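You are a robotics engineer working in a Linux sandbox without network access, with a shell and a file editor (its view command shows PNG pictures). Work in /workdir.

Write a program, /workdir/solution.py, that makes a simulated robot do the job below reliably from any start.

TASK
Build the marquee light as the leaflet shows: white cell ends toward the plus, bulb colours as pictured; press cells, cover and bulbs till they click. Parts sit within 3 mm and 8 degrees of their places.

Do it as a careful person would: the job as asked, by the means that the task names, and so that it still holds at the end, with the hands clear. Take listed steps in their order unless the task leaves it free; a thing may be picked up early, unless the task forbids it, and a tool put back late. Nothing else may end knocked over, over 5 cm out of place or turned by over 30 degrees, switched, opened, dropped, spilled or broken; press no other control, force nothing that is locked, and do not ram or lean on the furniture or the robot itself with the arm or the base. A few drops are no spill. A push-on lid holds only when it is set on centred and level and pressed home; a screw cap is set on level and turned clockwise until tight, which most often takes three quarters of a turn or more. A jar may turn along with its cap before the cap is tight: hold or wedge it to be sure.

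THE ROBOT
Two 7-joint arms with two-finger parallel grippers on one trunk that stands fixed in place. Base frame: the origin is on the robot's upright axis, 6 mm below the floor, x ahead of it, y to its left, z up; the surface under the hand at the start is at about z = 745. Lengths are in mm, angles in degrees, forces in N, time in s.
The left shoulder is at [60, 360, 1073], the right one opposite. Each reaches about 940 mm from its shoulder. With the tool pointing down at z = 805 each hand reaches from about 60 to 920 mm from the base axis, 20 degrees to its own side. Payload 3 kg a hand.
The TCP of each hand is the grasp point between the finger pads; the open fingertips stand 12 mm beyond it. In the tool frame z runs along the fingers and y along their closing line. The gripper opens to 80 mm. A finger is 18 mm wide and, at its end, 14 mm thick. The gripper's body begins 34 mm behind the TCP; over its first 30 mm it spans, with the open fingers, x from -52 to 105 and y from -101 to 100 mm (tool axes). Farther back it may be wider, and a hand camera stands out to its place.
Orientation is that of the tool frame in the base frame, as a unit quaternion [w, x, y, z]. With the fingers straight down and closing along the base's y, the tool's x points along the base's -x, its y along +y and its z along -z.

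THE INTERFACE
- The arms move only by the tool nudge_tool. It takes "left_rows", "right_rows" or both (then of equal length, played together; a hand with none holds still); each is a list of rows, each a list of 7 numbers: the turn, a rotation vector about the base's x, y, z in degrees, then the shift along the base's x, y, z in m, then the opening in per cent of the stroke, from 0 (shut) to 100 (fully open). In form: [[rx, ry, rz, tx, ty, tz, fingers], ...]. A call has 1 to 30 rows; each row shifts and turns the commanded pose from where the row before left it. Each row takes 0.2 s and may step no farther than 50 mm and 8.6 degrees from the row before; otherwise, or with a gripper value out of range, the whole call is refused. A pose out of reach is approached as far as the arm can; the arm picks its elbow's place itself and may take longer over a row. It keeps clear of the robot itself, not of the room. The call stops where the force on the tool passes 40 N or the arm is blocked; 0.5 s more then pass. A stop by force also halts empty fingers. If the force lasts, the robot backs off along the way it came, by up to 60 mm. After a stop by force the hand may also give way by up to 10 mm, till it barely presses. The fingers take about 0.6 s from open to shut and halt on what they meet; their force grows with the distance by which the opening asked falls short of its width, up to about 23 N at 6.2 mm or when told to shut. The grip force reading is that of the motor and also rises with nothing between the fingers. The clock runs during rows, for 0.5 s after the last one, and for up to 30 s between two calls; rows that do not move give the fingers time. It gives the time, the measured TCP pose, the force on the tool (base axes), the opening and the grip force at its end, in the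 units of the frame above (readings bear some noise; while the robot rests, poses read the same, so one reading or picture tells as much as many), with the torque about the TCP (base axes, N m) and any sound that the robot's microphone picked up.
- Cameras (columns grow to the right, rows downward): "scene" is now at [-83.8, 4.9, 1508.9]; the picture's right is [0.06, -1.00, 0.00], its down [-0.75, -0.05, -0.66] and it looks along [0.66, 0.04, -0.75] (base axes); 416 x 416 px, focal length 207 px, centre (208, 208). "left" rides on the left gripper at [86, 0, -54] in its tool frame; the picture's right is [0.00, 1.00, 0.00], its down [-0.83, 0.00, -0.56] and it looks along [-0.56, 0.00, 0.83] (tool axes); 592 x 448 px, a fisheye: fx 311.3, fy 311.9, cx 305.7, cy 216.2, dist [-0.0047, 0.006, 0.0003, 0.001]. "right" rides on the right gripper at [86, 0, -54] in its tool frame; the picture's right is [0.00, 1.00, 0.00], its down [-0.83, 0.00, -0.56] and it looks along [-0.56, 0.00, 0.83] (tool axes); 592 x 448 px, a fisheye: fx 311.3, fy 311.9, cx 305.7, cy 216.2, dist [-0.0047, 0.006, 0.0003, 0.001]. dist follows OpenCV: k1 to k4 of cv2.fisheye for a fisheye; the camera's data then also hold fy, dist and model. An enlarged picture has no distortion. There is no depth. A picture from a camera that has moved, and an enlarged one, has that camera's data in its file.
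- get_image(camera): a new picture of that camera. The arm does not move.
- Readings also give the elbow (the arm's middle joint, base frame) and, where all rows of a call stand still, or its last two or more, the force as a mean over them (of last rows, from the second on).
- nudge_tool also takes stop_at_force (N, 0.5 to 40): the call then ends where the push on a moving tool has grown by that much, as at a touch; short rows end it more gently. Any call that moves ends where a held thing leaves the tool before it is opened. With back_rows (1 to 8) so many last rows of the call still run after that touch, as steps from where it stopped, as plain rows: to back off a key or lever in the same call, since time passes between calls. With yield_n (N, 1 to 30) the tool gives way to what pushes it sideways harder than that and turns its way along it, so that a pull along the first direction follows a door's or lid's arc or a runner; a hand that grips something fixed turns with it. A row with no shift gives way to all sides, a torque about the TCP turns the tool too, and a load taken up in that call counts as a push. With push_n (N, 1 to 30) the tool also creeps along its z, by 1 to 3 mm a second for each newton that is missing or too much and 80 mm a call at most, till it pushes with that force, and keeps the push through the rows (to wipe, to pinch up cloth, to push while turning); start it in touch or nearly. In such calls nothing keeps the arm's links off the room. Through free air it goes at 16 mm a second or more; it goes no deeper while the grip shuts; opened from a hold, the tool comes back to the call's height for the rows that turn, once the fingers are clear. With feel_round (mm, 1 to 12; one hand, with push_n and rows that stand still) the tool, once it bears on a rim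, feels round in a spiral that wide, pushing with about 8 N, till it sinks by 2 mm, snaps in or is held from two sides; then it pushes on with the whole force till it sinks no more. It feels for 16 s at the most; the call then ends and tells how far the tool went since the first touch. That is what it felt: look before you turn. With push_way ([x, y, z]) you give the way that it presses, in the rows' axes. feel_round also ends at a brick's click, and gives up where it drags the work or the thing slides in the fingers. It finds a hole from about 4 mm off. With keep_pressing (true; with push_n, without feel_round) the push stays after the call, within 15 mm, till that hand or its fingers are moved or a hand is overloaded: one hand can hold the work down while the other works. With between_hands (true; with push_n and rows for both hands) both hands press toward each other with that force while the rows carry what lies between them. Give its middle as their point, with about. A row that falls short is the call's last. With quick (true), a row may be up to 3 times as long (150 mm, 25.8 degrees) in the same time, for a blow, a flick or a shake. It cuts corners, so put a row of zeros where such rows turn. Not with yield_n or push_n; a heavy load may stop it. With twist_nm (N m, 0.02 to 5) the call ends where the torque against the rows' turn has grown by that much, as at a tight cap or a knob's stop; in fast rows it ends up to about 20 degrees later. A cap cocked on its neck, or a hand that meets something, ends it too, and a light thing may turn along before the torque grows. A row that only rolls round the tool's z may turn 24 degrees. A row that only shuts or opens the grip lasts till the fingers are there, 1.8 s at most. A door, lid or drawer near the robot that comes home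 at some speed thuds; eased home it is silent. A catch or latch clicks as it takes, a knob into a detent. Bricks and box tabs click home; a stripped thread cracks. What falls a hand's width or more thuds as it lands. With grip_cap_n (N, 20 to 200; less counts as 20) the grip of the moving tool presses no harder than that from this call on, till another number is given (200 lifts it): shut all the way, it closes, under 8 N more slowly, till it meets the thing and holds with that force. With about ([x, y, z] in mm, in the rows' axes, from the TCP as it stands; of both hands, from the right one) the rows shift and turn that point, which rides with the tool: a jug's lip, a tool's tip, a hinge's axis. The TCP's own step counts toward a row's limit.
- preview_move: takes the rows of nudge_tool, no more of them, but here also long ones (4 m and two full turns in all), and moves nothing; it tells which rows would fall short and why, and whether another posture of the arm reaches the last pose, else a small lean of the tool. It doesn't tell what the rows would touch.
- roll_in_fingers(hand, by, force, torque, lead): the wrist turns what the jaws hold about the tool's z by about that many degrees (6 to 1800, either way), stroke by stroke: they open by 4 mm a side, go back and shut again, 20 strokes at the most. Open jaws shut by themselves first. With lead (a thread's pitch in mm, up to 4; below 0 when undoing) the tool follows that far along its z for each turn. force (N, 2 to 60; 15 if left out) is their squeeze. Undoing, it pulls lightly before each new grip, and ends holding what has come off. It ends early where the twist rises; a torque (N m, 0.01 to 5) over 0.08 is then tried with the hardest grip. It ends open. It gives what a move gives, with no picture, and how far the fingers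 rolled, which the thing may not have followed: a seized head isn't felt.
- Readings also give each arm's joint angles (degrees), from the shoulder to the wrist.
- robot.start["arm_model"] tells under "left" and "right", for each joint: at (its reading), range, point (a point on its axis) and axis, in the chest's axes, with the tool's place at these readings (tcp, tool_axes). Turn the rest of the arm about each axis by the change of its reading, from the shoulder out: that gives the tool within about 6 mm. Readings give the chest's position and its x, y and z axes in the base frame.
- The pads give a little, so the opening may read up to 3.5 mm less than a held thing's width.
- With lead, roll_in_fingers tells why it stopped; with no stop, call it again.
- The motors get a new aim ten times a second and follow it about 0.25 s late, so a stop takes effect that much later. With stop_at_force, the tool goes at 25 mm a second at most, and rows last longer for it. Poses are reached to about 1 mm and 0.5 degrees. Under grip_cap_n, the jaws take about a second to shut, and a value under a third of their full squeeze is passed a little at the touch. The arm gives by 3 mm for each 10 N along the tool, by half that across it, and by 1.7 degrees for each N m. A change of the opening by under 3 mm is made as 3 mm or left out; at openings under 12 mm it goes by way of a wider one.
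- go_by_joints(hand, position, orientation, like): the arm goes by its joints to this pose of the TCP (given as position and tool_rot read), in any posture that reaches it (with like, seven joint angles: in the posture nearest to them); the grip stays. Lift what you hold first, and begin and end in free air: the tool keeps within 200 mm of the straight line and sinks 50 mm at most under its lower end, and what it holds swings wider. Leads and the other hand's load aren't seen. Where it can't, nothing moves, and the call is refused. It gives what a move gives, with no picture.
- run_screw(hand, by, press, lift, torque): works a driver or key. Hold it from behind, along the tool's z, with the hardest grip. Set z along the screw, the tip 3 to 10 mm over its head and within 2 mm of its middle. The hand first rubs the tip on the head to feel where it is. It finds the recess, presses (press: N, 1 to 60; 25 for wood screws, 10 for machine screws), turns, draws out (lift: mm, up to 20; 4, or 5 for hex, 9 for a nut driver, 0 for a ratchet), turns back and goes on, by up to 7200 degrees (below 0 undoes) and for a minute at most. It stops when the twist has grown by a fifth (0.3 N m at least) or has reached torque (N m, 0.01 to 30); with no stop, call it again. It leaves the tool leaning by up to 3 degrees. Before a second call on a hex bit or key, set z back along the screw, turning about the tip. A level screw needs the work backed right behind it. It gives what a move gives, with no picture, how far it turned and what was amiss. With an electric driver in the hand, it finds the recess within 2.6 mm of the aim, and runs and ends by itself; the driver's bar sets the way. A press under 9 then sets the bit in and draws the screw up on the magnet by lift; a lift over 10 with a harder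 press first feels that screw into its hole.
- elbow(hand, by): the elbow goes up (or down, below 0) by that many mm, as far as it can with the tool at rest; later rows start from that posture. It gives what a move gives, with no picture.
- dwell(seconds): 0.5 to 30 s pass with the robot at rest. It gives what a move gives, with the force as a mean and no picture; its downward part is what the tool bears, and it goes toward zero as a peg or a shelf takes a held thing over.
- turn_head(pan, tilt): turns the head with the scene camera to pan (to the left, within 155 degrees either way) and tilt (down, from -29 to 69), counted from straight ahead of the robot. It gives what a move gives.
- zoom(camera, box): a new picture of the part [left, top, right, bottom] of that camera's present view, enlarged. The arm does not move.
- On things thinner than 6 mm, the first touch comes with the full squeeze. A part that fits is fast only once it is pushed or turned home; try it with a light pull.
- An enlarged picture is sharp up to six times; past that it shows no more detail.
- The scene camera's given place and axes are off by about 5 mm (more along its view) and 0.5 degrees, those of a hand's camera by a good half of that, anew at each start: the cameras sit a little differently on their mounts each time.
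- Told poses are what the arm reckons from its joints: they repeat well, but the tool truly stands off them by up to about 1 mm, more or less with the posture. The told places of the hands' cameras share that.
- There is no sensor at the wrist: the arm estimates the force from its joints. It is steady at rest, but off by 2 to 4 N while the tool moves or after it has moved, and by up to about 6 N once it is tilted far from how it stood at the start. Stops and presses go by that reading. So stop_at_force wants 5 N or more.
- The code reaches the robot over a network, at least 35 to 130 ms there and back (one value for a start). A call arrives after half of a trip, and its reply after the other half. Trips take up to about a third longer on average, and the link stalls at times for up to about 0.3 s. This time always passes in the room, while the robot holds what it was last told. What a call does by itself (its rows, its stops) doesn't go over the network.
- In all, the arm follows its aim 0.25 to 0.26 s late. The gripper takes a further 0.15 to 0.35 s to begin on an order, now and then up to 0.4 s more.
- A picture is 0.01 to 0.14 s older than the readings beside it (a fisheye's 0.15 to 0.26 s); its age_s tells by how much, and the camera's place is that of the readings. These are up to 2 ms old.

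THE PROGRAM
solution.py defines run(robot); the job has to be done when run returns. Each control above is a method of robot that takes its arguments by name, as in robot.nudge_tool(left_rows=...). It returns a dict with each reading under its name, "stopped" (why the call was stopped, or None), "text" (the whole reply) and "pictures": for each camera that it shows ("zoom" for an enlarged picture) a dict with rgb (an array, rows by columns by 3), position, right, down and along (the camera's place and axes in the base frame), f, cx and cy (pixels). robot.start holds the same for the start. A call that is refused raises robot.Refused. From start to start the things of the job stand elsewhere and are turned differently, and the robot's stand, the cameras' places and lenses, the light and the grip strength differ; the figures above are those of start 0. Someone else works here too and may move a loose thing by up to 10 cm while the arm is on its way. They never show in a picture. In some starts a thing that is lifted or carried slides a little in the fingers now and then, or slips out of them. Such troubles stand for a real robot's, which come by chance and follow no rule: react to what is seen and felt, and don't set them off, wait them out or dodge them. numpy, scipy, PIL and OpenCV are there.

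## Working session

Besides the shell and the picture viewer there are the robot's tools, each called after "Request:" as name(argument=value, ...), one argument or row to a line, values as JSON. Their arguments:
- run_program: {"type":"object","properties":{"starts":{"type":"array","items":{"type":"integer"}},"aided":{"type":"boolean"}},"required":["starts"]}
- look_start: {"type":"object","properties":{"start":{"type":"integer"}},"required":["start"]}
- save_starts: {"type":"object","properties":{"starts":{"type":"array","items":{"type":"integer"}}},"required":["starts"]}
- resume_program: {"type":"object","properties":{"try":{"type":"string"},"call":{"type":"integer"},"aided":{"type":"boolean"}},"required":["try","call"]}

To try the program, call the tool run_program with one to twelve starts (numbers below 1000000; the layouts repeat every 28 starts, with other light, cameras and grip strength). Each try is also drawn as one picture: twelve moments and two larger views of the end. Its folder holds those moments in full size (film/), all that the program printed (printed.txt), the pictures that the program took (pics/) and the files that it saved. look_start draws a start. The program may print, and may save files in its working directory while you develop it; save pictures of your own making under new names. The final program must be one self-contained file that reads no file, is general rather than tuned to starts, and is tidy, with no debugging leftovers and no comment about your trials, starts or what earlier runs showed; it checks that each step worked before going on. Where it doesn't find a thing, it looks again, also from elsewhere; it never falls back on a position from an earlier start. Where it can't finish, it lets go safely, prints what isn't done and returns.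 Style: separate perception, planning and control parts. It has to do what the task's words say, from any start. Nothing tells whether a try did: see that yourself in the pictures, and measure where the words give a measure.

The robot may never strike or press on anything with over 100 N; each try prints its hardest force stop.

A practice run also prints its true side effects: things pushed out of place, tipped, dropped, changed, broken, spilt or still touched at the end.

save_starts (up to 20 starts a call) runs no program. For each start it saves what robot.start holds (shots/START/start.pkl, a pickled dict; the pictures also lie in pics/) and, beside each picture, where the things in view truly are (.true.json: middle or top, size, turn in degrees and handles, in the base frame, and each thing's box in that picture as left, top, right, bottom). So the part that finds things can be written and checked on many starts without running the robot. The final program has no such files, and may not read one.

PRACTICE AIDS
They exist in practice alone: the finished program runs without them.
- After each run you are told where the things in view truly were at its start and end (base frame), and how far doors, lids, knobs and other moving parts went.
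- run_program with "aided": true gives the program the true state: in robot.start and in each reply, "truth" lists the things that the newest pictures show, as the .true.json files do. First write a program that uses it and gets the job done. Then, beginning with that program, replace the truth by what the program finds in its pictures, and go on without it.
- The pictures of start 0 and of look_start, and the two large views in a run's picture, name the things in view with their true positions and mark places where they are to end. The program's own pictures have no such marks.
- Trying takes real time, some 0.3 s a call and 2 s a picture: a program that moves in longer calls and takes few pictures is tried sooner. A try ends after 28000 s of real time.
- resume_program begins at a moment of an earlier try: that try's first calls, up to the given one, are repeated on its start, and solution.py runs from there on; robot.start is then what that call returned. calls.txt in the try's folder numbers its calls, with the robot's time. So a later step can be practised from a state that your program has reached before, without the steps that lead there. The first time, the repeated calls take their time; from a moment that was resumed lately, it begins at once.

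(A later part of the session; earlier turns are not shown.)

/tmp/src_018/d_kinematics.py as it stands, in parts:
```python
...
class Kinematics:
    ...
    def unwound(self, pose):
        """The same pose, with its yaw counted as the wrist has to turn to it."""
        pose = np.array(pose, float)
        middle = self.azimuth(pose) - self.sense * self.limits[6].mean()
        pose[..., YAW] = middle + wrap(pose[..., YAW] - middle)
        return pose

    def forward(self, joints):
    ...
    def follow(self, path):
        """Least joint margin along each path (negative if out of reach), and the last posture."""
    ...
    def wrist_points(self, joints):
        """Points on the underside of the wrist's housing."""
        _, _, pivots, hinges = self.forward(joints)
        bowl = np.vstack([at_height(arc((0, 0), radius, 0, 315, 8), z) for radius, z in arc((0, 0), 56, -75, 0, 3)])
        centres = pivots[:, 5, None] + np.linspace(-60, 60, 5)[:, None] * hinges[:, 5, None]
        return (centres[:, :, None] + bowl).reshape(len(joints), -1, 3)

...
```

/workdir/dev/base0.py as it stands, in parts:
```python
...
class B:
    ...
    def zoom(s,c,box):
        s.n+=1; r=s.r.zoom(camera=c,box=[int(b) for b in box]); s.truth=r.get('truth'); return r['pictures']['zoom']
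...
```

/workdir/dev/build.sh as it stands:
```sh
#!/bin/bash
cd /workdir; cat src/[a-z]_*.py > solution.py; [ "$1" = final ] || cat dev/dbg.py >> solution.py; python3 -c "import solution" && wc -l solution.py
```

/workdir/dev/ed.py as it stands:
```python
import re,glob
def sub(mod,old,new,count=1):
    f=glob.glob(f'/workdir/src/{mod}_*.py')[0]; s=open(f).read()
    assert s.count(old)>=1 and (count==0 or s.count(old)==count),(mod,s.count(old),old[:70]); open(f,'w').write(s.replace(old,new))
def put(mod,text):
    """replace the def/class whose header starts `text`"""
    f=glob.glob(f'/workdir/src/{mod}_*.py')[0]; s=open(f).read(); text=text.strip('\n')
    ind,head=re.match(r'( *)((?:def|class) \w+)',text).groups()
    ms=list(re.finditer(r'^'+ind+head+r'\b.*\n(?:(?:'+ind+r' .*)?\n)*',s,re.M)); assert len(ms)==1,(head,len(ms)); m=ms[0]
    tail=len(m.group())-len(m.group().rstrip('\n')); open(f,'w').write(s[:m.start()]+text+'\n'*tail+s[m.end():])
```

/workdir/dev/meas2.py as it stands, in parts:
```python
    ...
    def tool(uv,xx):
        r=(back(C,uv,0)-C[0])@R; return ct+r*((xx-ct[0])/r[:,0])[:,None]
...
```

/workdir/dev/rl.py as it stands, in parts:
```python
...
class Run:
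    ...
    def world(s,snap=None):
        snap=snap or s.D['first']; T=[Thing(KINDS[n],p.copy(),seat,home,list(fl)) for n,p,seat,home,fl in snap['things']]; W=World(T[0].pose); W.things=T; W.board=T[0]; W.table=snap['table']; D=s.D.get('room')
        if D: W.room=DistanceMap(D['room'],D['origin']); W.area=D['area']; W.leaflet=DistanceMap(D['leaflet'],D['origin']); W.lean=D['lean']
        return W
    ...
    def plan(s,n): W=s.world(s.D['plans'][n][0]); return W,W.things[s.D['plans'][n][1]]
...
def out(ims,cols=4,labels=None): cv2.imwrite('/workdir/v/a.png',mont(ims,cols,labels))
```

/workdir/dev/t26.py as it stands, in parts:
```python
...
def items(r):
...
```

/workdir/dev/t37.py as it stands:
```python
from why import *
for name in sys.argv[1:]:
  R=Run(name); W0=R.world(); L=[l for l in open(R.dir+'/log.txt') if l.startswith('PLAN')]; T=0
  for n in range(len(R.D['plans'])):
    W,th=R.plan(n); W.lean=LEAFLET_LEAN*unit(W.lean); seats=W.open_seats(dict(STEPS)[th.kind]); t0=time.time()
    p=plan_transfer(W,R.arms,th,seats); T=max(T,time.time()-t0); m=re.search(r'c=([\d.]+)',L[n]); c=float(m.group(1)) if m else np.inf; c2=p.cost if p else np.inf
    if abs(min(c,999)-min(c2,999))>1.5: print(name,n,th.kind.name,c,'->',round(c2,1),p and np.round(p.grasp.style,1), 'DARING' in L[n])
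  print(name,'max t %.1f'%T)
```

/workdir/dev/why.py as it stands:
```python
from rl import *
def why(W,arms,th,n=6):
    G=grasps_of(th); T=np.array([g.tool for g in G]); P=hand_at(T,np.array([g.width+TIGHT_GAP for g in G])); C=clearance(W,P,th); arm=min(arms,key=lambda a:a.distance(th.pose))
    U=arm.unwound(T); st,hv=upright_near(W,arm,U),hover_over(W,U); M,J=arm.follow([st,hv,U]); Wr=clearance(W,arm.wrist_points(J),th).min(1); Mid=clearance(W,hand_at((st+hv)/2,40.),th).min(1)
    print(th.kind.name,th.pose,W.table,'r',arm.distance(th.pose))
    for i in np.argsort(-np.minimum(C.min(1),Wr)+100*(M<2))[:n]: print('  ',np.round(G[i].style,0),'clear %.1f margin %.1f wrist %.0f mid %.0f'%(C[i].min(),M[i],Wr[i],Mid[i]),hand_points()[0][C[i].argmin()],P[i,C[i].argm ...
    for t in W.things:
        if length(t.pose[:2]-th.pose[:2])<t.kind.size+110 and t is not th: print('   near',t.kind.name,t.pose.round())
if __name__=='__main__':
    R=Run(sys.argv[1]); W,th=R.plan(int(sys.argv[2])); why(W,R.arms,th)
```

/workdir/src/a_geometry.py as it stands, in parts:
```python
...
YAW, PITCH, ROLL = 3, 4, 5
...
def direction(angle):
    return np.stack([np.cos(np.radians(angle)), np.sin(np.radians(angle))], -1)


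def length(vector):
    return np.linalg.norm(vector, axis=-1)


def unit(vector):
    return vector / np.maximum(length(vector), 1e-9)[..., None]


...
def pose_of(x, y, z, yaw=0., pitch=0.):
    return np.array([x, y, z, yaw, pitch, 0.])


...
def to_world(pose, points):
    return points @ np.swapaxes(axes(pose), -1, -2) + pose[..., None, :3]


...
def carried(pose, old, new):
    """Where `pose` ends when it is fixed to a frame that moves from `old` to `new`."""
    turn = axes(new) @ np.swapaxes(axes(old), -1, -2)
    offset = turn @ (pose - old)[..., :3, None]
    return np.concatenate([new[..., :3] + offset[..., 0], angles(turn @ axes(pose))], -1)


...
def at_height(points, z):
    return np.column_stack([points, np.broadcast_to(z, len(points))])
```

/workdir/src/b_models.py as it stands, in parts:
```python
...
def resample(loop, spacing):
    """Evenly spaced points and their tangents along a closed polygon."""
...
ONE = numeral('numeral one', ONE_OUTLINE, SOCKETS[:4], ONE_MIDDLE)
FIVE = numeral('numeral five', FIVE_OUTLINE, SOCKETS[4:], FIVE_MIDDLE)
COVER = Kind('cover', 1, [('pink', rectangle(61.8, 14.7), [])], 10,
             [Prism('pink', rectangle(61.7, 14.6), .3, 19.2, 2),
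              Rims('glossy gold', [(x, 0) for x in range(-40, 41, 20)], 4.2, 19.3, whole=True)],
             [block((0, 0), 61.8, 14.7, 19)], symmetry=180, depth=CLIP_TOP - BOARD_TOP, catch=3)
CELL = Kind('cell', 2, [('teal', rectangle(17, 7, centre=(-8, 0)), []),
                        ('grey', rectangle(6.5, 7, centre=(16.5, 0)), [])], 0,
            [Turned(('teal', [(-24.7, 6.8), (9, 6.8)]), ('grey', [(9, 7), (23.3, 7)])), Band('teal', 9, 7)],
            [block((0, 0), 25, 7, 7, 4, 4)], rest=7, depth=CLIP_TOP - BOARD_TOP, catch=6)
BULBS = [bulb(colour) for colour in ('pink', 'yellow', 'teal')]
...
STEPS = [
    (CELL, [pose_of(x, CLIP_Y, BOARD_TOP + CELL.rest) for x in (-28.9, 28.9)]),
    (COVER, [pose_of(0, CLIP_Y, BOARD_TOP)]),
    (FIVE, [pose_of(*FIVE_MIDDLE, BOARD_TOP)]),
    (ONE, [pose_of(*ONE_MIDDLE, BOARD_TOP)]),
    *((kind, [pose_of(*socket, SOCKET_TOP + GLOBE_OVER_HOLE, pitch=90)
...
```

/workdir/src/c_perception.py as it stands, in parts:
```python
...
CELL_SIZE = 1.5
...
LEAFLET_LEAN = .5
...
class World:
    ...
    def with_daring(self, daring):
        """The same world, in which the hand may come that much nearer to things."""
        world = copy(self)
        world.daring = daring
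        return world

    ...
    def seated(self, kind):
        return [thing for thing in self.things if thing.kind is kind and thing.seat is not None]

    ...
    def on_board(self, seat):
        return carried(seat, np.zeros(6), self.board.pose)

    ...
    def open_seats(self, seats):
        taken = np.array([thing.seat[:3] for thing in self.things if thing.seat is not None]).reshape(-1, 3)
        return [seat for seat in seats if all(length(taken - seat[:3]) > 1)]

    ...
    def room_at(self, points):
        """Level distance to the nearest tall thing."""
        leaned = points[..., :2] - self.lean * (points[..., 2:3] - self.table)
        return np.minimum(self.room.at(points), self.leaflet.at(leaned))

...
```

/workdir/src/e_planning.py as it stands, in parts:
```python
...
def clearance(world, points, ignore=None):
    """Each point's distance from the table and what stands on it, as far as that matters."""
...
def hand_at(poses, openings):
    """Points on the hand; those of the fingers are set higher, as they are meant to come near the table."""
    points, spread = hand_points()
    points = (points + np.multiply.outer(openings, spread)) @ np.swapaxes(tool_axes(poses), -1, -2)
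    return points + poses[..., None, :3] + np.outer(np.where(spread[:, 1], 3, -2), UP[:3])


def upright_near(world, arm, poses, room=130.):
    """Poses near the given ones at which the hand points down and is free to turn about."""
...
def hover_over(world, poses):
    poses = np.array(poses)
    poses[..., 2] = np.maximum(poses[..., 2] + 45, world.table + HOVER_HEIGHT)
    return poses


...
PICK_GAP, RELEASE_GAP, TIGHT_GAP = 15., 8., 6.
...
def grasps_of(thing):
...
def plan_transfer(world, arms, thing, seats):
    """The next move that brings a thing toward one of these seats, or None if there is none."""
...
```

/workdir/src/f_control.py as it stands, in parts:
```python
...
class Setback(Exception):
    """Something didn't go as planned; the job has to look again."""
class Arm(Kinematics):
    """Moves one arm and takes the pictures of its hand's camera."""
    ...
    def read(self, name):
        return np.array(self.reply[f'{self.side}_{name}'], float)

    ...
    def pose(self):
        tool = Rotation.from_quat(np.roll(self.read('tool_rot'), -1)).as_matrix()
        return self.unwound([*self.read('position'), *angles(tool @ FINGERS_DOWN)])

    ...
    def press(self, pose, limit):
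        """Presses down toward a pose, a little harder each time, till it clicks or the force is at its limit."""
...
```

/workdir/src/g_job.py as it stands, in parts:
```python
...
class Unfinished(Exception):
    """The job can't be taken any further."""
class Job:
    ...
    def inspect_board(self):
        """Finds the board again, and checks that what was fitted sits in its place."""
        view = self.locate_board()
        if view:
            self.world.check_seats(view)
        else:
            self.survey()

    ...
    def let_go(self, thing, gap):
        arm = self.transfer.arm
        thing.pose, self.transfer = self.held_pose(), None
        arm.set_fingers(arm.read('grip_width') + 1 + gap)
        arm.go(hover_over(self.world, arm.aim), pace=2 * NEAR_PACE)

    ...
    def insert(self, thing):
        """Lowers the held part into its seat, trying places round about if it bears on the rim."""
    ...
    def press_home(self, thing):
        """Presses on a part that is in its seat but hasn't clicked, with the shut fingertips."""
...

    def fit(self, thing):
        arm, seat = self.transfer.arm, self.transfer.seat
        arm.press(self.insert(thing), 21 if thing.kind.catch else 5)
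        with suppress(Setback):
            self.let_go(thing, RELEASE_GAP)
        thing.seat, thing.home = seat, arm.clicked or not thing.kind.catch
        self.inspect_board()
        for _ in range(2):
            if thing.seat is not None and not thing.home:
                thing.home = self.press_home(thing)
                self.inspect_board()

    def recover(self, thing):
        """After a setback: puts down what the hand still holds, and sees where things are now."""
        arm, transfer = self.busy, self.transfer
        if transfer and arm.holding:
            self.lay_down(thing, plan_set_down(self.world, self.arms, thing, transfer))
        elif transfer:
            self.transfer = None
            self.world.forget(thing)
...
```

View /workdir/v/a.png

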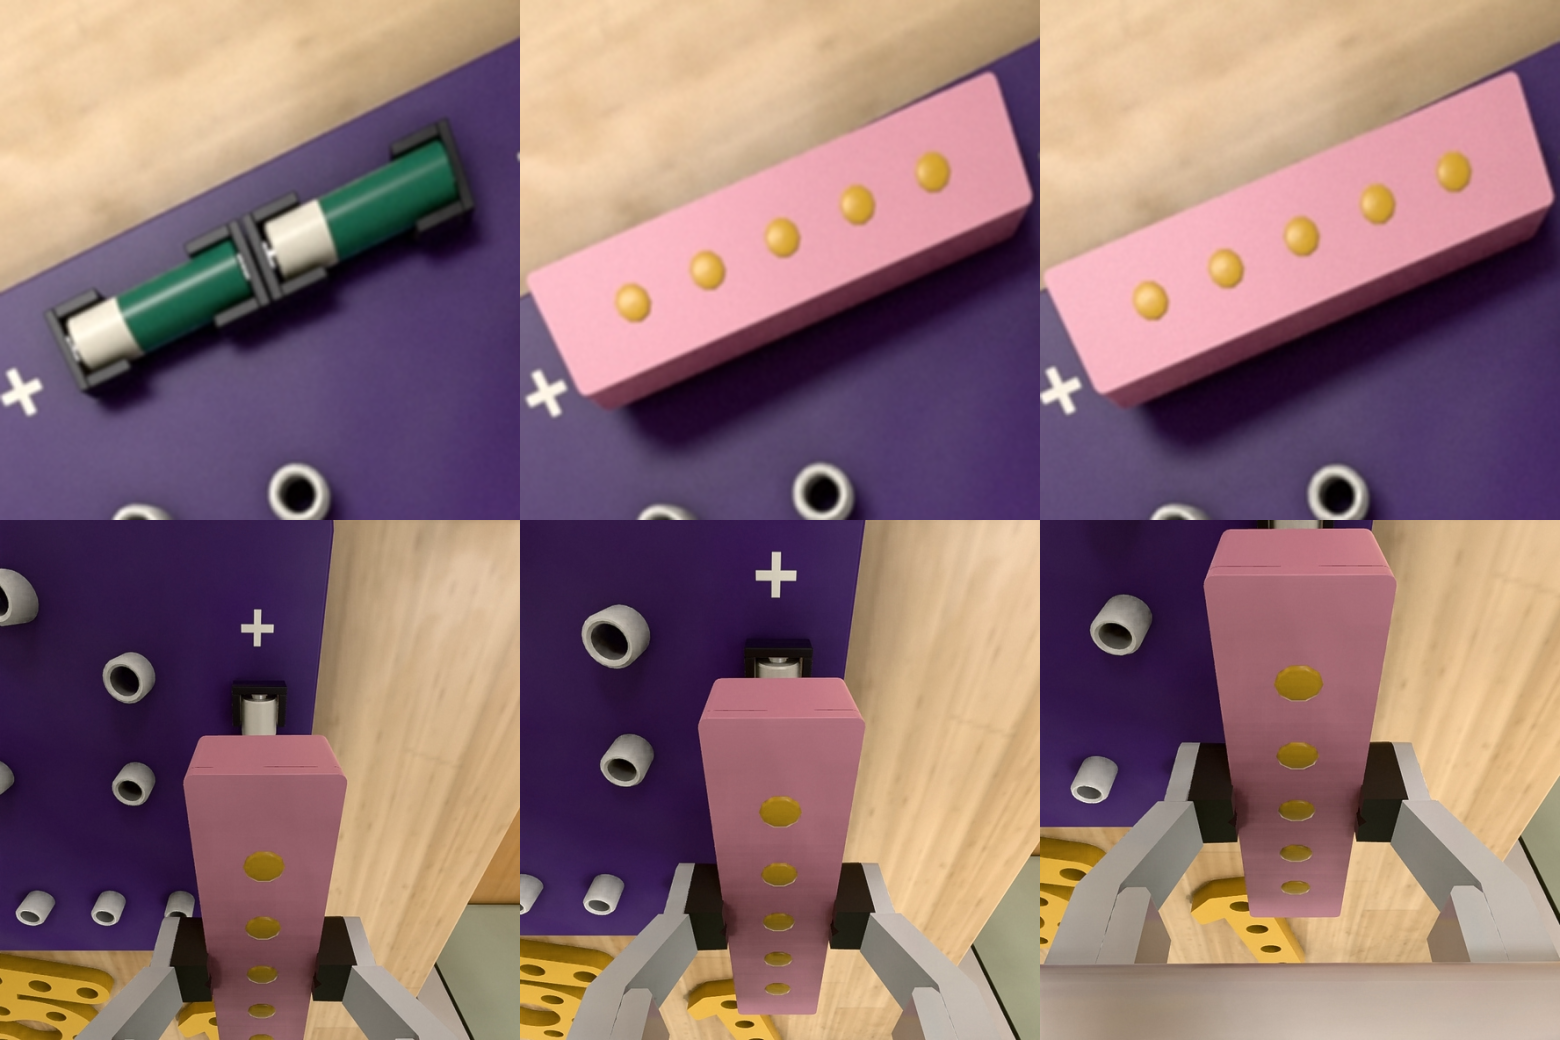

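```bash
cd /workdir && grep -l "Not sure" runs/0*/log.txt runs/0*/printed.txt; grep -c "PRESS_HOME False" runs/0*/log.txt | grep -v ":0"; python - <<'E'
import glob,re,collections,numpy as np
R=collections.defaultdict(list)
for f in sorted(glob.glob('runs/0*_start*/log.txt')):
    if int(f[5:8])<22: continue
    for blk in re.split(r'\n(?=PLAN)',open(f).read()):
        m=re.match(r'PLAN (\d+) [\d.]+ ([a-z ]+) \[',blk)
        if not m or 'True' not in blk: continue
        k=m.group(2); k='bulb' if 'bulb' in k else k
        p=re.split(r'probe \[.*\] True\n',blk)
        if len(p)<2: continue
        z0=float(re.findall(r' z (-?[\d.]+) F',p[0])[-1]); seg=p[1].split('board v')[0]
        zs=[float(x) for x in re.findall(r' z (-?[\d.]+) F',seg)]
        pre=[float(x) for x in re.findall(r' z (-?[\d.]+) F',seg.split('snap')[0])]
        R[k].append((z0,zs[-1] if zs else np.nan,'snap' in seg or 'snap' in p[0].split('probe')[-1],(pre or [z0])[-1],f[5:17]+' P'+m.group(1)))
for k,v in R.items():
    a=np.array([x[:4] for x in v],float); print(k,len(v),'felt z pct',np.percentile(a[:,0],[0,50,90,99,100]).round(1))
    for c in (0,1):
        s=a[a[:,2]==c]
        if len(s): print('   clicked',c,len(s),'final z',np.nanpercentile(s[:,1],[0,50,90,99,100]).round(1),'before click',np.nanpercentile(s[:,3],[0,50,90,100]).round(1))
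    print('   ',[(x[1],x[4]) for x in sorted(v,key=lambda x:-np.nan_to_num(x[1]))if not x[2]][:4])
E
sed -n '/def wrist_points/,/^$/p' src/d_kinematics.py; grep -n "WRIST" src/*.py
```

```text
runs/033_start124/log.txt
runs/018_start40/log.txt:1
runs/033_start124/log.txt:2
cell 147 felt z pct [6.1 6.9 7.4 7.7 7.8]
   clicked 0 3 final z [0.9 3.4 4.3 4.5 4.5] before click [0.9 3.4 4.3 4.5]
   clicked 1 144 final z [-0.9  0.7  1.5  2.7  2.9] before click [1.4 3.8 5.  6.5]
    [(4.5, '029_start99/ P0'), (3.4, '022_start52/ P0'), (0.9, '029_start82/ P2')]
cover 73 felt z pct [1.5 2.3 3.  4.1 5.6]
   clicked 0 1 final z [5.2 5.2 5.2 5.2 5.2] before click [5.2 5.2 5.2 5.2]
   clicked 1 72 final z [-0.9  0.1  0.6  1.   1.2] before click [0.  1.  1.4 2. ]
    [(5.2, '033_start124 P3')]
numeral five 73 felt z pct [0.5 1.1 1.7 2.  2.3]
   clicked 0 73 final z [-0.5  0.3  0.8  1.3  1.7] before click [-0.5  0.3  0.8  1.7]
    [(1.7, '022_start53/ P4'), (1.1, '032_start109 P8'), (0.9, '030_start102 P4'), (0.9, '033_start109 P4')]
numeral one 73 felt z pct [0.5 1.2 1.5 1.7 1.7]
   clicked 0 73 final z [0.  0.7 1.1 1.5 1.6] before click [0.  0.7 1.1 1.6]
    [(1.6, '030_start93/ P6'), (1.4, '023_start10/ P4'), (1.3, '022_start35/ P6'), (1.2, '023_start11/ P6')]
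bulb 862 felt z pct [0.7 2.  2.6 4.5 6.1]
   clicked 0 174 final z [-2.2  1.6  2.4  5.   5.5] before click [-2.2  1.6  2.4  5.5]
   clicked 1 688 final z [-2.1  0.4  1.1  1.8  3.4] before click [-0.8  1.3  2.   5.1]
    [(5.5, '023_start11/ P17'), (5.3, '024_start18/ P16'), (4.9, '030_start95/ P16'), (4.4, '025_start71/ P12')]
    def wrist_points(self, joints):
        """Points on the underside of the wrist's housing."""
        _, _, pivots, hinges = self.forward(joints)
        bowl = np.vstack([at_height(arc((0, 0), radius, 0, 315, 8), z) for radius, z in arc((0, 0), 56, -75, 0, 3)])
        centres = pivots[:, 5, None] + np.linspace(-60, 60, 5)[:, None] * hinges[:, 5, None]
        return (centres[:, :, None] + bowl).reshape(len(joints), -1, 3)
```

```bash
cd /workdir/dev && cat > t71.py <<'E'
from why import *
ims=[]
for name,n in (('033_start109',6),('032_start109',10),('033_start53',None),('025_start81',None)):
    R=Run(name)
    if n is None: n=[i for i in range(len(R.D['plans'])) if length(R.plan(i)[1].pose[:2]-[784,-137])<10][0]
    W,th=R.plan(n); W.lean=LEAFLET_LEAN*unit(W.lean); arm=R.arms[1]; g=grasps_of(th)[0]; U=arm.unwound(g.tool[None]); M,J=arm.follow([upright_near(W,arm,U),hover_over(W,U),U]); P=arm.wrist_points(J)[0]; c=clearance(W,P,th)
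    print(name,n,g.tool,J[0],'wrist clear',c.min(),P[c.argmin()],'table',W.table,'hand',np.sort(W.room_at(hand_at(g.tool,37.)))[:2])
    if len(ims)<2:
        im=cv2.imread(R.dir+'/top.jpg')[::-1,::-1].transpose(1,0,2).copy(); m=W.leaflet.distances<=0
        im[m^ndimage.binary_erosion(m)]=(0,0,255)
        for p in P:
            q=(p[:2]-W.lean*(p[2]-W.table)-W.room.origin)/CELL_SIZE; cv2.circle(im,tuple(np.int32(q).tolist()),1,(255,0,0),-1)
        c0=np.int32((np.array([850,-110])-W.room.origin)/CELL_SIZE); ims.append(cv2.resize(cv2.getRectSubPix(im,(300,300),tuple(c0.tolist())),(500,500)))
im=cv2.imread('/workdir/runs/033_start109/pics/004_scene.png'); ims.append(cv2.resize(im[110:230,150:270],(500,500),interpolation=cv2.INTER_CUBIC))
out(ims,3)
E
python t71.py; grep -h "^PLAN.*\[78[34]\.. -13" ../runs/033_start53/log.txt ../runs/025_start81/log.txt ../runs/022_start53/log.txt | cut -c1-150
```

```text
033_start109 6 [ 781.44 -136.74  748.12  523.83   50.      0.  ] [ 57.52  74.89 -48.75  93.16 -14.08  -5.61 -97.89] wrist clear 9.899409294128418 [ 552.79 -165.82  772.2 ] table 731.5042186836979 hand [122.95 123.08]
032_start109 10 [ 781.13 -136.8   748.64  523.22   50.      0.  ] [ 57.65  74.74 -48.87  93.14 -14.9   -4.96 -96.71] wrist clear 12.299372673034668 [ 552.89 -165.3   773.99] table 732.0361894396669 hand [121.25 121.43]
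033_start53 6 [ 781.14 -135.75  762.56  523.14   50.      0.  ] [ 57.69  72.44 -48.95  94.14 -17.92  -4.38 -95.33] wrist clear 15.521364212036133 [ 553.54 -165.85  789.44] table 745.9478631843244 hand [121.22 121.42]
025_start81 6 [ 781.47 -136.45  765.25  524.09   50.      0.  ] [ 57.63  72.15 -48.9   94.67 -17.19  -5.45 -96.95] wrist clear 13.26712417602539 [ 553.4  -167.8   790.45] table 748.6383737733393 hand [120.03 120.14]
PLAN 6 427.1 pink bulb [783.8 -136.6 757.0 343.1 16.0 0.0] right c=0.0 r=755 [0.0 0.0 0.0 180.0 50.0 2.5 1.0] -> [491.3 3.2 792.0 177.1 -24.0 0.0] [-7
PLAN 6 460.2 pink bulb [784.1 -137.2 759.7 344.1 16.0 -0.0] right c=0.0 r=755 [0.0 0.0 0.0 180.0 50.0 2.5 1.0] -> [489.1 2.9 794.3 177.5 -24.0 -0.0] [
PLAN 6 423.5 pink bulb [784.5 -136.7 756.6 343.6 16.0 0.0] right c=0.0 r=756 [0.0 0.0 0.0 180.0 50.0 2.5 1.0] -> [491.3 3.1 791.8 177.2 -24.0 0.0] [-7
```

View /workdir/v/a.png

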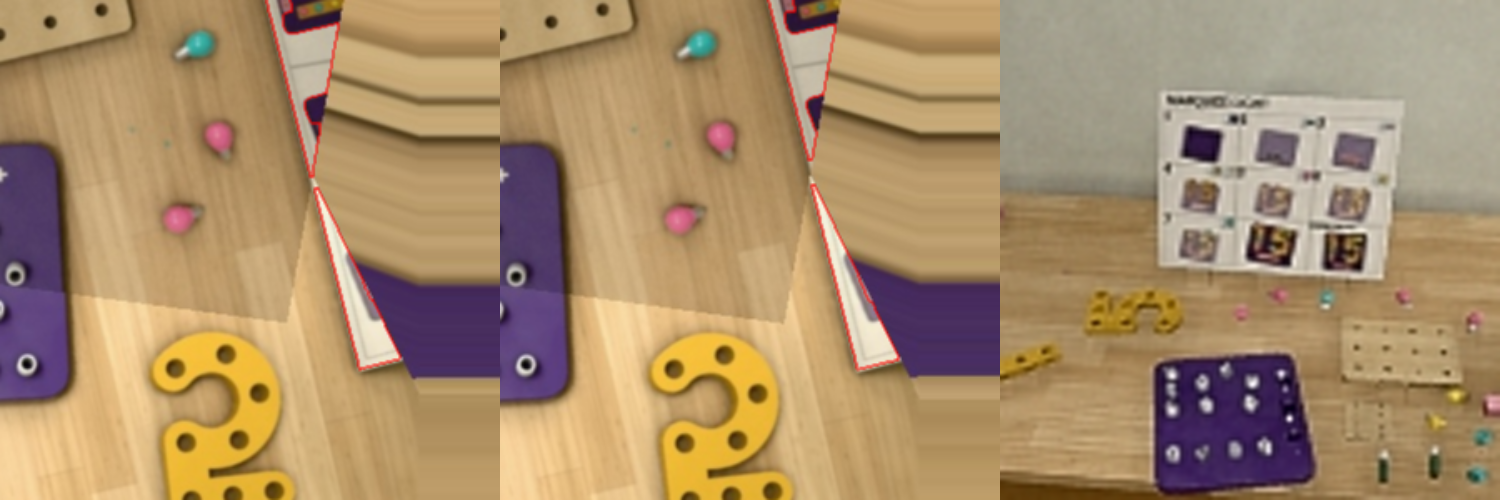

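```bash
cd /workdir && grep -n " 432.8 s" runs/033_start109/calls.txt; cat > solution.py <<'E'
import cv2
def run(robot):
    s = robot.start
    print(s['right_joint angles'], s['right_position'], s['right_elbow'], s['stopped'])
    p = robot.zoom(camera='scene', box=[160, 140, 280, 260])['pictures']['zoom']
    cv2.imwrite('wrist.png', p['rgb'][..., ::-1])
E
```

```text
266:266 432.8 s nudge_tool
```

Request:
resume_program(
  try="033_start109",
  call=266,
)

```text
start 109: the program ran to its end; ended at 433 s after 1 calls; force stops 0; side effects: mq cover is still touched; picture: runs/034_start109/film.png
truly, at the start (base frame, mm): marquee board middle [554.0, -86.0, 747.0], turned -3.0 degrees; gold numeral one middle [704.0, 251.0, 738.0], turned 21.0 degrees; gold numeral five middle [822.0, 45.0, 738.0], turned -7.0 degrees; pink globe bulb middle [781.0, -431.0, 742.0], turned -171.0 degrees; yellow globe bulb middle [503.0, -389.0, 742.0], turned 53.0 degrees; teal globe bulb middle [399.0, -421.0, 742.0], turned -114.0 degrees; pink globe bulb middle [824.0, -207.0, 742.0], turned 65.0 degrees; yellow globe bulb middle [644.0, -587.0, 742.0], turned 89.0 degrees; teal globe bulb middle [453.0, -546.0, 742.0], turned 22.0 degrees; pink globe bulb middle [704.0, -530.0, 742.0], turned 153.0 degrees; yellow globe bulb middle [567.0, -545.0, 742.0], turned -109.0 degrees; teal globe bulb middle [799.0, -292.0, 742.0], turned 153.0 degrees; pink globe bulb middle [790.0, -139.0, 742.0], turned -16.0 degrees; yellow globe bulb middle [543.0, -445.0, 742.0], turned -87.0 degrees; teal globe bulb middle [462.0, -454.0, 742.0], turned -71.0 degrees; light cell middle [430.0, -366.0, 740.0], turned -20.0 degrees
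truly, at the end (base frame, mm): marquee board middle [554.0, -87.0, 747.0], turned -3.0 degrees; gold numeral one middle [472.0, -62.0, 754.0], turned -3.0 degrees; gold numeral five middle [603.0, -68.0, 754.0], turned -3.0 degrees; pink globe bulb middle [781.0, -431.0, 742.0], turned -171.0 degrees; yellow globe bulb middle [503.0, -389.0, 742.0], turned 53.0 degrees; teal globe bulb middle [399.0, -421.0, 742.0], turned -114.0 degrees; pink globe bulb middle [824.0, -207.0, 742.0], turned 65.0 degrees; yellow globe bulb middle [644.0, -587.0, 742.0], turned 89.0 degrees; teal globe bulb middle [453.0, -545.0, 742.0], turned 54.0 degrees; pink globe bulb middle [704.0, -530.0, 742.0], turned 153.0 degrees; yellow globe bulb middle [569.0, -546.0, 742.0], turned -76.0 degrees; teal globe bulb middle [799.0, -292.0, 742.0], turned 153.0 degrees; pink globe bulb middle [790.0, -139.0, 742.0], turned -16.0 degrees; yellow globe bulb middle [544.0, -445.0, 742.0], turned -55.0 degrees; teal globe bulb middle [464.0, -454.0, 742.0], turned -39.0 degrees; light cell middle [520.0, -175.0, 756.0], turned -3.0 degrees
[58.0, 74.5, -49.2, 93.3, -13.4, -5.8, -98.2] [783.6, -133.4, 756.2] [282.0, -123.0, 1105.0] stopped in row 12 (right hand): the arm was blocked (forearm on something outside); the commanded pose is now the measured one
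```

View /workdir/runs/034_start109/wrist.png

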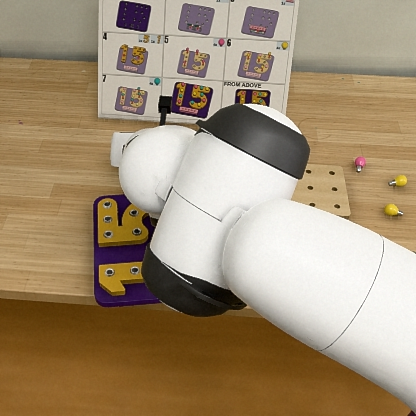

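```bash
cd /workdir && dev/build.sh >/dev/null; cd dev; python - <<'E'
from why import *
R=Run('033_start109'); W,th=R.plan(6); arm=R.arms[1]
J=np.array([[58.0,74.5,-49.2,93.3,-13.4,-5.8,-98.2]]); t,a,piv,h=arm.forward(J); print(t,piv[0,3:],h[0,4:])
P=arm.wrist_points(J)[0]; print(P[P[:,2].argmin()],W.table,W.seated(COVER)[0].pose)
C=to_world(W.seated(COVER)[0].pose,at_height(resample(COVER.outline,3)[0],19))
# in the wrist frame
ax=h[0,5]; d=C-piv[0,5]; s=d@ax; r=length(d-np.outer(s,ax)); i=r.argmin(); print('cover to j6 axis',r[i],s[i],C[i])
ax=h[0,6]; d=C-piv[0,6]; s=d@ax; r=length(d-np.outer(s,ax)); i=r.argmin(); print('cover to j7 axis',r[i],s[i],C[i])
E
sed -n '/def follow/,/def wrist_points/p' ../src/d_kinematics.py
```

```text
[[ 783.54 -132.56  756.4 ]] [[ 281.95 -122.4  1105.55]
 [ 597.87 -171.17  877.22]
 [ 597.87 -171.17  877.22]
 [ 709.12 -111.87  819.92]] [[ 0.7  -0.3  -0.64]
 [-0.56  0.32 -0.76]
 [ 0.74 -0.21 -0.64]]
[ 578.6  -152.1   777.34] 731.5042186836979 [ 549.73 -176.71  747.7    -2.66   -0.      0.  ]
cover to j6 axis 32.944564283706995 129.3536105528735 [ 523.73 -160.79  766.7 ]
cover to j7 axis 120.35670012015879 -27.151052943112575 [ 612.07 -166.39  766.71]
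    def follow(self, path):
        """Least joint margin along each path (negative if out of reach), and the last posture."""
        joints = self.upright(path[0])
        margin = self.margin(joints)
        for start, end in zip(path, path[1:]):
            steps = 2 + int(np.abs(end - start)[:, PITCH].max() / 6)
            for share in [*np.linspace(0, 1, steps + 1)[1:], 1, 1]:
                joints, error = self.step(joints, start + share * (end - start))
                margin = np.minimum(margin, self.margin(joints))
            margin[error > 1] = -1
        return margin, joints

    def wrist_points(self, joints):
```

```bash
cd /workdir/dev && python - <<'E'
from ed import *
sub('d','np.linspace(-60, 60, 5)','np.linspace(-60, 82, 6)')
put('g','''
    def fit(self, thing):
        """Seats the held part; a cell or cover that won't click counts as loose again, to be fitted anew."""
        arm, seat, kind = self.transfer.arm, self.transfer.seat, thing.kind
        home = self.insert(thing)
        arm.press(home, 21 if kind.catch else 5)
        if kind in (COVER, FIVE, ONE) and not arm.clicked and arm.pose[2] - home[2] > kind.depth / 3:
            raise Setback(f'the {kind.name} is caught by one end')
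        with suppress(Setback):
            self.let_go(thing, RELEASE_GAP)
        thing.seat, thing.home = seat, arm.clicked or not kind.catch
        self.inspect_board()
        for _ in range(2):
            if thing.seat is not None and not thing.home:
                thing.home = self.press_home(thing)
                self.inspect_board()
        if not thing.home and kind not in BULBS:
            thing.seat = None
''')
E
(for r in 033_start109 033_start112 033_start118 033_start119 033_start120 033_start121 033_start122 033_start123 033_start124 033_start125 033_start126 030_start93 030_start94 030_start100 030_start101 030_start102 030_start103 030_start104 030_start105 029_start82 029_start83 029_start85 029_start86 029_start87 029_start88 029_start89 029_start99; do echo $r; done) | OMP_NUM_THREADS=1 xargs -P 4 -n 1 python t37.py 2>&1 | grep -v "max t" | cut -c1-120
```

```text
029_start88 11 pink bulb 31.2 -> inf None True
```

```bash
cd /workdir/dev && python - <<'E'
from why import *
for name,n,d in (('033_start109',6,0),('029_start88',11,2),('029_start88',11,4)):
    R=Run(name); W,th=R.plan(n); W=W.with_daring(d); p=plan_transfer(W,R.arms,th,W.open_seats(dict(STEPS)[th.kind]))
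    if not p: print(name,d,None); continue
    arm=p.arm; U=arm.unwound(p.grasp.tool[None]); M,J=arm.follow([upright_near(W,arm,U),hover_over(W,U),U]); print(name,d,arm.side,p.cost,p.grasp.style,clearance(W,arm.wrist_points(J)[0],th).min())
E
cd /workdir; cat > dev/fault.py <<'E'
_lu, _fill, _press, _letgo, N = Job.line_up, Job.fill, Arm.press, Job.let_go, {}
def _line_up(self, thing):
    t = _lu(self, thing); k = thing.kind; N[k] = N.get(k, 0) + 1; N['now'] = k; d = direction(self.world.board.pose[YAW]); s = 1 if int(self.facing * 10) % 2 else -1
    if k is COVER and N[k] <= 2: t[:2] += 2.4 * d * s
    if k is CELL and N[k] == 1: t[:2] += 3.5 * d * s
    if k is ONE and N[k] == 1:
        p = self.world.on_board(pose_of(-72, -44, 0)); t = carried(t, p, p + pose_of(0, 0, 0, 1.6 * s))
    return t
def _fill2(self, kind, seats):
    if kind in BULBS: raise Unfinished('dev stop')
    _fill(self, kind, seats)
def _press2(self, pose, limit):
    _press(self, pose, limit)
    if limit == 21 and N['now'] is COVER and N[COVER] == 2: COVER.depth = 99
def _letgo2(self, *a):
    COVER.depth = 11.; _letgo(self, *a)
Job.line_up, Job.fill, Arm.press, Job.let_go = _line_up, _fill2, _press2, _letgo2
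E
dev/build.sh; cat dev/fault.py >> solution.py; python -c "import solution"
```

```text
033_start109 0 right 0.5 (0, 0, 0, 180, 45, 2.5, True) 9.26727294921875
029_start88 2 None
029_start88 4 left 31.240168233391156 (20, 0, -5.8, 24, 50, 5.5, False) 51.101890064220584
2094 solution.py
```

Request:
run_program(
  starts=[124,118,121],
  aided=false,
)

```text
start 124: the program ran to its end; ended at 728 s after 486 calls; force stops 0; side effects: none; picture: runs/035_start124/film.png
truly, at the start (base frame, mm): marquee board middle [649.0, 108.0, 757.0], turned -91.0 degrees; gold numeral one middle [593.0, 413.0, 748.0], turned -168.0 degrees; gold numeral five middle [757.0, 346.0, 748.0], turned 162.0 degrees; pink globe bulb middle [500.0, -187.0, 752.0], turned 1.0 degrees; yellow globe bulb middle [611.0, -41.0, 752.0], turned 74.0 degrees; teal globe bulb middle [794.0, 15.0, 752.0], turned 115.0 degrees; pink globe bulb middle [472.0, -275.0, 752.0], turned 122.0 degrees; yellow globe bulb middle [931.0, -250.0, 752.0], turned -8.0 degrees; teal globe bulb middle [713.0, -48.0, 752.0], turned -155.0 degrees; pink globe bulb middle [486.0, -29.0, 752.0], turned -63.0 degrees; yellow globe bulb middle [814.0, 108.0, 752.0], turned -39.0 degrees; teal globe bulb middle [808.0, -68.0, 752.0], turned 55.0 degrees; pink globe bulb middle [846.0, -211.0, 752.0], turned -157.0 degrees; yellow globe bulb middle [818.0, -151.0, 752.0], turned -41.0 degrees; teal globe bulb middle [446.0, -125.0, 752.0], turned 52.0 degrees; light cell middle [573.0, -261.0, 749.0], turned 180.0 degrees
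truly, at the end (base frame, mm): marquee board middle [649.0, 108.0, 757.0], turned -92.0 degrees; gold numeral one middle [672.0, 190.0, 764.0], turned -92.0 degrees; gold numeral five middle [668.0, 58.0, 764.0], turned -92.0 degrees; pink globe bulb middle [500.0, -187.0, 752.0], turned 1.0 degrees; yellow globe bulb middle [611.0, -41.0, 752.0], turned 74.0 degrees; teal globe bulb middle [794.0, 15.0, 752.0], turned 115.0 degrees; pink globe bulb middle [472.0, -275.0, 752.0], turned 122.0 degrees; yellow globe bulb middle [931.0, -250.0, 752.0], turned -8.0 degrees; teal globe bulb middle [713.0, -48.0, 752.0], turned -155.0 degrees; pink globe bulb middle [486.0, -29.0, 752.0], turned -63.0 degrees; yellow globe bulb middle [814.0, 108.0, 752.0], turned -39.0 degrees; teal globe bulb middle [808.0, -68.0, 752.0], turned 55.0 degrees; pink globe bulb middle [846.0, -211.0, 752.0], turned -157.0 degrees; yellow globe bulb middle [818.0, -151.0, 752.0], turned -41.0 degrees; teal globe bulb middle [446.0, -125.0, 752.0], turned 52.0 degrees; light cell middle [560.0, 139.0, 766.0], turned -92.0 degrees

start 118: the program ran to its end; ended at 591 s after 414 calls; force stops 0; side effects: none; picture: runs/035_start118/film.png
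truly, at the start (base frame, mm): marquee board middle [591.0, 363.0, 753.0], turned -77.0 degrees; gold numeral one middle [449.0, 816.0, 744.0], turned -142.0 degrees; gold numeral five middle [583.0, 621.0, 744.0], turned -94.0 degrees; pink globe bulb middle [800.0, 208.0, 747.0], turned 129.0 degrees; yellow globe bulb middle [760.0, 370.0, 747.0], turned -4.0 degrees; teal globe bulb middle [773.0, -34.0, 747.0], turned 22.0 degrees; pink globe bulb middle [494.0, -51.0, 747.0], turned -132.0 degrees; yellow globe bulb middle [578.0, -93.0, 747.0], turned -115.0 degrees; teal globe bulb middle [702.0, 225.0, 747.0], turned 61.0 degrees; pink globe bulb middle [433.0, 208.0, 747.0], turned -155.0 degrees; yellow globe bulb middle [463.0, 142.0, 747.0], turned -32.0 degrees; teal globe bulb middle [801.0, 314.0, 747.0], turned 87.0 degrees; pink globe bulb middle [638.0, -111.0, 747.0], turned -130.0 degrees; yellow globe bulb middle [741.0, -113.0, 747.0], turned 82.0 degrees; teal globe bulb middle [827.0, 56.0, 747.0], turned -127.0 degrees; light cell middle [397.0, 429.0, 745.0], turned -89.0 degrees
truly, at the end (base frame, mm): marquee board middle [590.0, 364.0, 753.0], turned -78.0 degrees; gold numeral one middle [593.0, 449.0, 760.0], turned -77.0 degrees; gold numeral five middle [621.0, 320.0, 760.0], turned -78.0 degrees; pink globe bulb middle [800.0, 208.0, 747.0], turned 129.0 degrees; yellow globe bulb middle [760.0, 370.0, 747.0], turned -4.0 degrees; teal globe bulb middle [773.0, -34.0, 747.0], turned 22.0 degrees; pink globe bulb middle [494.0, -51.0, 747.0], turned -132.0 degrees; yellow globe bulb middle [578.0, -93.0, 747.0], turned -115.0 degrees; teal globe bulb middle [702.0, 225.0, 747.0], turned 61.0 degrees; pink globe bulb middle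 [433.0, 208.0, 747.0], turned -155.0 degrees; yellow globe bulb middle [463.0, 142.0, 747.0], turned -32.0 degrees; teal globe bulb middle [801.0, 314.0, 747.0], turned 87.0 degrees; pink globe bulb middle [638.0, -111.0, 747.0], turned -130.0 degrees; yellow globe bulb middle [741.0, -113.0, 747.0], turned 82.0 degrees; teal globe bulb middle [827.0, 56.0, 747.0], turned -127.0 degrees; light cell middle [496.0, 373.0, 761.0], turned -77.0 degrees

start 121: the program ran to its end; ended at 487 s after 354 calls; force stops 0; side effects: none; picture: runs/035_start121/film.png
truly, at the start (base frame, mm): marquee board middle [668.0, 156.0, 746.0], turned -91.0 degrees; gold numeral one middle [539.0, 445.0, 737.0], turned -39.0 degrees; gold numeral five middle [726.0, 397.0, 737.0], turned 86.0 degrees; pink globe bulb middle [803.0, -322.0, 741.0], turned 178.0 degrees; yellow globe bulb middle [463.0, 134.0, 741.0], turned -114.0 degrees; teal globe bulb middle [687.0, -13.0, 741.0], turned -47.0 degrees; pink globe bulb middle [822.0, -86.0, 741.0], turned 56.0 degrees; yellow globe bulb middle [505.0, -224.0, 741.0], turned 1.0 degrees; teal globe bulb middle [831.0, 161.0, 741.0], turned 132.0 degrees; pink globe bulb middle [859.0, 81.0, 741.0], turned 73.0 degrees; yellow globe bulb middle [705.0, -337.0, 741.0], turned -35.0 degrees; teal globe bulb middle [493.0, -149.0, 741.0], turned -120.0 degrees; pink globe bulb middle [857.0, 1.0, 741.0], turned -60.0 degrees; yellow globe bulb middle [791.0, -248.0, 741.0], turned 16.0 degrees; teal globe bulb middle [844.0, -162.0, 741.0], turned -44.0 degrees; light cell middle [561.0, -2.0, 738.0], turned -24.0 degrees
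truly, at the end (base frame, mm): marquee board middle [667.0, 157.0, 746.0], turned -92.0 degrees; gold numeral one middle [691.0, 239.0, 753.0], turned -92.0 degrees; gold numeral five middle [687.0, 107.0, 753.0], turned -92.0 degrees; pink globe bulb middle [803.0, -322.0, 741.0], turned 178.0 degrees; yellow globe bulb middle [463.0, 134.0, 741.0], turned -114.0 degrees; teal globe bulb middle [687.0, -13.0, 741.0], turned -47.0 degrees; pink globe bulb middle [822.0, -86.0, 741.0], turned 56.0 degrees; yellow globe bulb middle [505.0, -222.0, 741.0], turned 34.0 degrees; teal globe bulb middle [831.0, 161.0, 741.0], turned 132.0 degrees; pink globe bulb middle [859.0, 81.0, 741.0], turned 73.0 degrees; yellow globe bulb middle [705.0, -337.0, 741.0], turned -35.0 degrees; teal globe bulb middle [493.0, -149.0, 741.0], turned -120.0 degrees; pink globe bulb middle [857.0, 1.0, 741.0], turned -60.0 degrees; yellow globe bulb middle [791.0, -248.0, 741.0], turned 16.0 degrees; teal globe bulb middle [844.0, -162.0, 741.0], turned -44.0 degrees; light cell middle [578.0, 188.0, 754.0], turned -91.0 degrees
```

```bash
cd /workdir && for d in runs/035_*; do echo "== $d"; grep -E "^PLAN|Trying|All parts|Not sure|Stopping|Traceback|PRESS_HOME|snap|pop|probe" $d/log.txt | sed -E 's/ +probe .*(True|False)/probe \1/; s/^(PLAN [0-9]+ [0-9.]+ [a-z ]+\[[^]]*\]).*(table|\])$/\1 \2/; s/ +! [0-9.]+ (snap|pop).*/\1/' | cut -c1-100 | uniq -c; done
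```

```text
== runs/035_start118
      1 PLAN 0 98.8 cell [395.7 429.6 743.6 270.6 -0.0 -0.0] ]
      2 probe False
      1 probe True
      1 snap
      1     PRESS_HOME True
      1 PLAN 1 181.4 cell [449.4 79.5 743.8 32.6 -0.0 0.0] ]
      1 probe True
      1 snap
      1 PLAN 2 237.3 cover [521.7 10.8 736.7 2.6 -0.0 -0.0] ]
      1 probe True
      1 Trying again: the cover is caught by one end
      1 PLAN 3 302.5 cover [435.2 321.6 736.7 100.0 0.0 -0.0] ]
      1 probe True
      1 snap
      1 PLAN 4 353.9 numeral five [561.0 629.4 737.4 266.1 -0.0 -0.0] ]
      1 probe True
      1 PLAN 5 403.3 numeral one [439.8 808.7 736.9 217.7 -0.0 0.0] ]
     13 probe False
      1 Trying again: the numeral one does not go in
      1 PLAN 6 538.9 numeral one [451.1 515.7 737.1 119.6 -0.0 -0.0] ]
      1 probe True
      1 Stopping: dev stop
== runs/035_start121
      1 PLAN 0 98.3 cell [560.5 -2.0 737.9 336.5 -0.0 -0.0] ]
      3 probe False
      1 probe True
      1 snap
      1 PLAN 1 153.0 cell [473.0 20.7 738.1 300.0 -0.0 -0.0] ]
      1 probe True
      1 snap
      1 PLAN 2 203.9 cover [486.1 -302.7 730.8 150.0 0.0 0.0] ]
      2 probe False
      1 probe True
      1 snap
      1 PLAN 3 278.4 numeral five [746.5 386.4 730.8 86.2 -0.0 0.0] ]
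      1 probe True
      1 PLAN 4 328.0 numeral one [545.8 437.2 730.6 321.4 -0.0 -0.0] ]
     13 probe False
      1 Trying again: the numeral one does not go in
      1 PLAN 5 439.6 numeral one [500.1 252.7 731.0 179.4 -0.0 -0.0] ]
      1 probe True
      1 Stopping: dev stop
== runs/035_start124
      1 PLAN 0 95.7 cell [466.4 75.0 748.0 21.8 -0.0 -0.0] ]
      1 Trying again: the fingers missed the cell
      1 PLAN 1 133.4 cell [572.7 -261.2 747.9 179.9 -0.0 -0.0] ]
      4 probe False
      1 probe True
      1 snap
      1 PLAN 2 213.7 cell [470.2 148.0 748.1 105.4 -0.0 0.0] table
      1 PLAN 3 247.8 cell [609.6 286.8 748.1 200.6 -0.0 -0.0] ]
      1 probe True
      1 snap
      1 PLAN 4 307.7 cover [582.7 -351.2 741.4 173.4 -0.0 0.0] ]
      1 probe True
      1 Trying again: the cover is caught by one end
      1 PLAN 5 383.2 cover [478.1 77.3 741.4 80.2 0.0 0.0] ]
      1 probe True
      1 snap
      1 PLAN 6 434.6 numeral five [771.3 365.3 741.9 162.3 -0.0 -0.0] ]
      1 probe True
      1 PLAN 7 484.6 numeral one [582.4 411.2 741.3 192.0 -0.0 -0.0] ]
     13 probe False
      1 Trying again: the numeral one does not go in
      1 PLAN 8 613.8 numeral one [537.0 286.8 741.5 99.4 -0.0 -0.0] ]
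      1 Trying again: the numeral one has shifted in the fingers
      1 PLAN 9 674.2 numeral one [537.6 286.5 741.3 100.0 -0.0 -0.0] ]
      1 probe True
      1 Stopping: dev stop
```

```bash
cd /workdir && sed -i 's/N\[COVER\] == 2/N[COVER] == 1/; s/k is COVER and N\[k\] <= 2/k is COVER and N[k] <= 1/; s/if kind in BULBS: raise/if kind is FIVE: raise/' dev/fault.py && dev/build.sh && cat dev/fault.py >> solution.py
```

```text
2094 solution.py
```

Request:
run_program(
  starts=[118],
  aided=false,
)

```text
start 118: the program ran to its end; ended at 388 s after 266 calls; force stops 0; side effects: none; picture: runs/036_start118/film.png
truly, at the start (base frame, mm): marquee board middle [591.0, 363.0, 753.0], turned -77.0 degrees; gold numeral one middle [449.0, 816.0, 744.0], turned -142.0 degrees; gold numeral five middle [583.0, 621.0, 744.0], turned -94.0 degrees; pink globe bulb middle [800.0, 208.0, 747.0], turned 129.0 degrees; yellow globe bulb middle [760.0, 370.0, 747.0], turned -4.0 degrees; teal globe bulb middle [773.0, -34.0, 747.0], turned 22.0 degrees; pink globe bulb middle [494.0, -51.0, 747.0], turned -132.0 degrees; yellow globe bulb middle [578.0, -93.0, 747.0], turned -115.0 degrees; teal globe bulb middle [702.0, 225.0, 747.0], turned 61.0 degrees; pink globe bulb middle [433.0, 208.0, 747.0], turned -155.0 degrees; yellow globe bulb middle [463.0, 142.0, 747.0], turned -32.0 degrees; teal globe bulb middle [801.0, 314.0, 747.0], turned 87.0 degrees; pink globe bulb middle [638.0, -111.0, 747.0], turned -130.0 degrees; yellow globe bulb middle [741.0, -113.0, 747.0], turned 82.0 degrees; teal globe bulb middle [827.0, 56.0, 747.0], turned -127.0 degrees; light cell middle [397.0, 429.0, 745.0], turned -89.0 degrees
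truly, at the end (base frame, mm): marquee board middle [589.0, 364.0, 753.0], turned -78.0 degrees; gold numeral one middle [449.0, 816.0, 744.0], turned -142.0 degrees; gold numeral five middle [583.0, 621.0, 744.0], turned -94.0 degrees; pink globe bulb middle [800.0, 208.0, 747.0], turned 129.0 degrees; yellow globe bulb middle [760.0, 370.0, 747.0], turned -4.0 degrees; teal globe bulb middle [773.0, -34.0, 747.0], turned 22.0 degrees; pink globe bulb middle [494.0, -51.0, 747.0], turned -132.0 degrees; yellow globe bulb middle [578.0, -93.0, 747.0], turned -115.0 degrees; teal globe bulb middle [702.0, 225.0, 747.0], turned 61.0 degrees; pink globe bulb middle [433.0, 208.0, 747.0], turned -155.0 degrees; yellow globe bulb middle [463.0, 142.0, 747.0], turned -32.0 degrees; teal globe bulb middle [801.0, 314.0, 747.0], turned 87.0 degrees; pink globe bulb middle [638.0, -111.0, 747.0], turned -130.0 degrees; yellow globe bulb middle [741.0, -113.0, 747.0], turned 82.0 degrees; teal globe bulb middle [827.0, 56.0, 747.0], turned -127.0 degrees; light cell middle [495.0, 373.0, 761.0], turned -78.0 degrees
```

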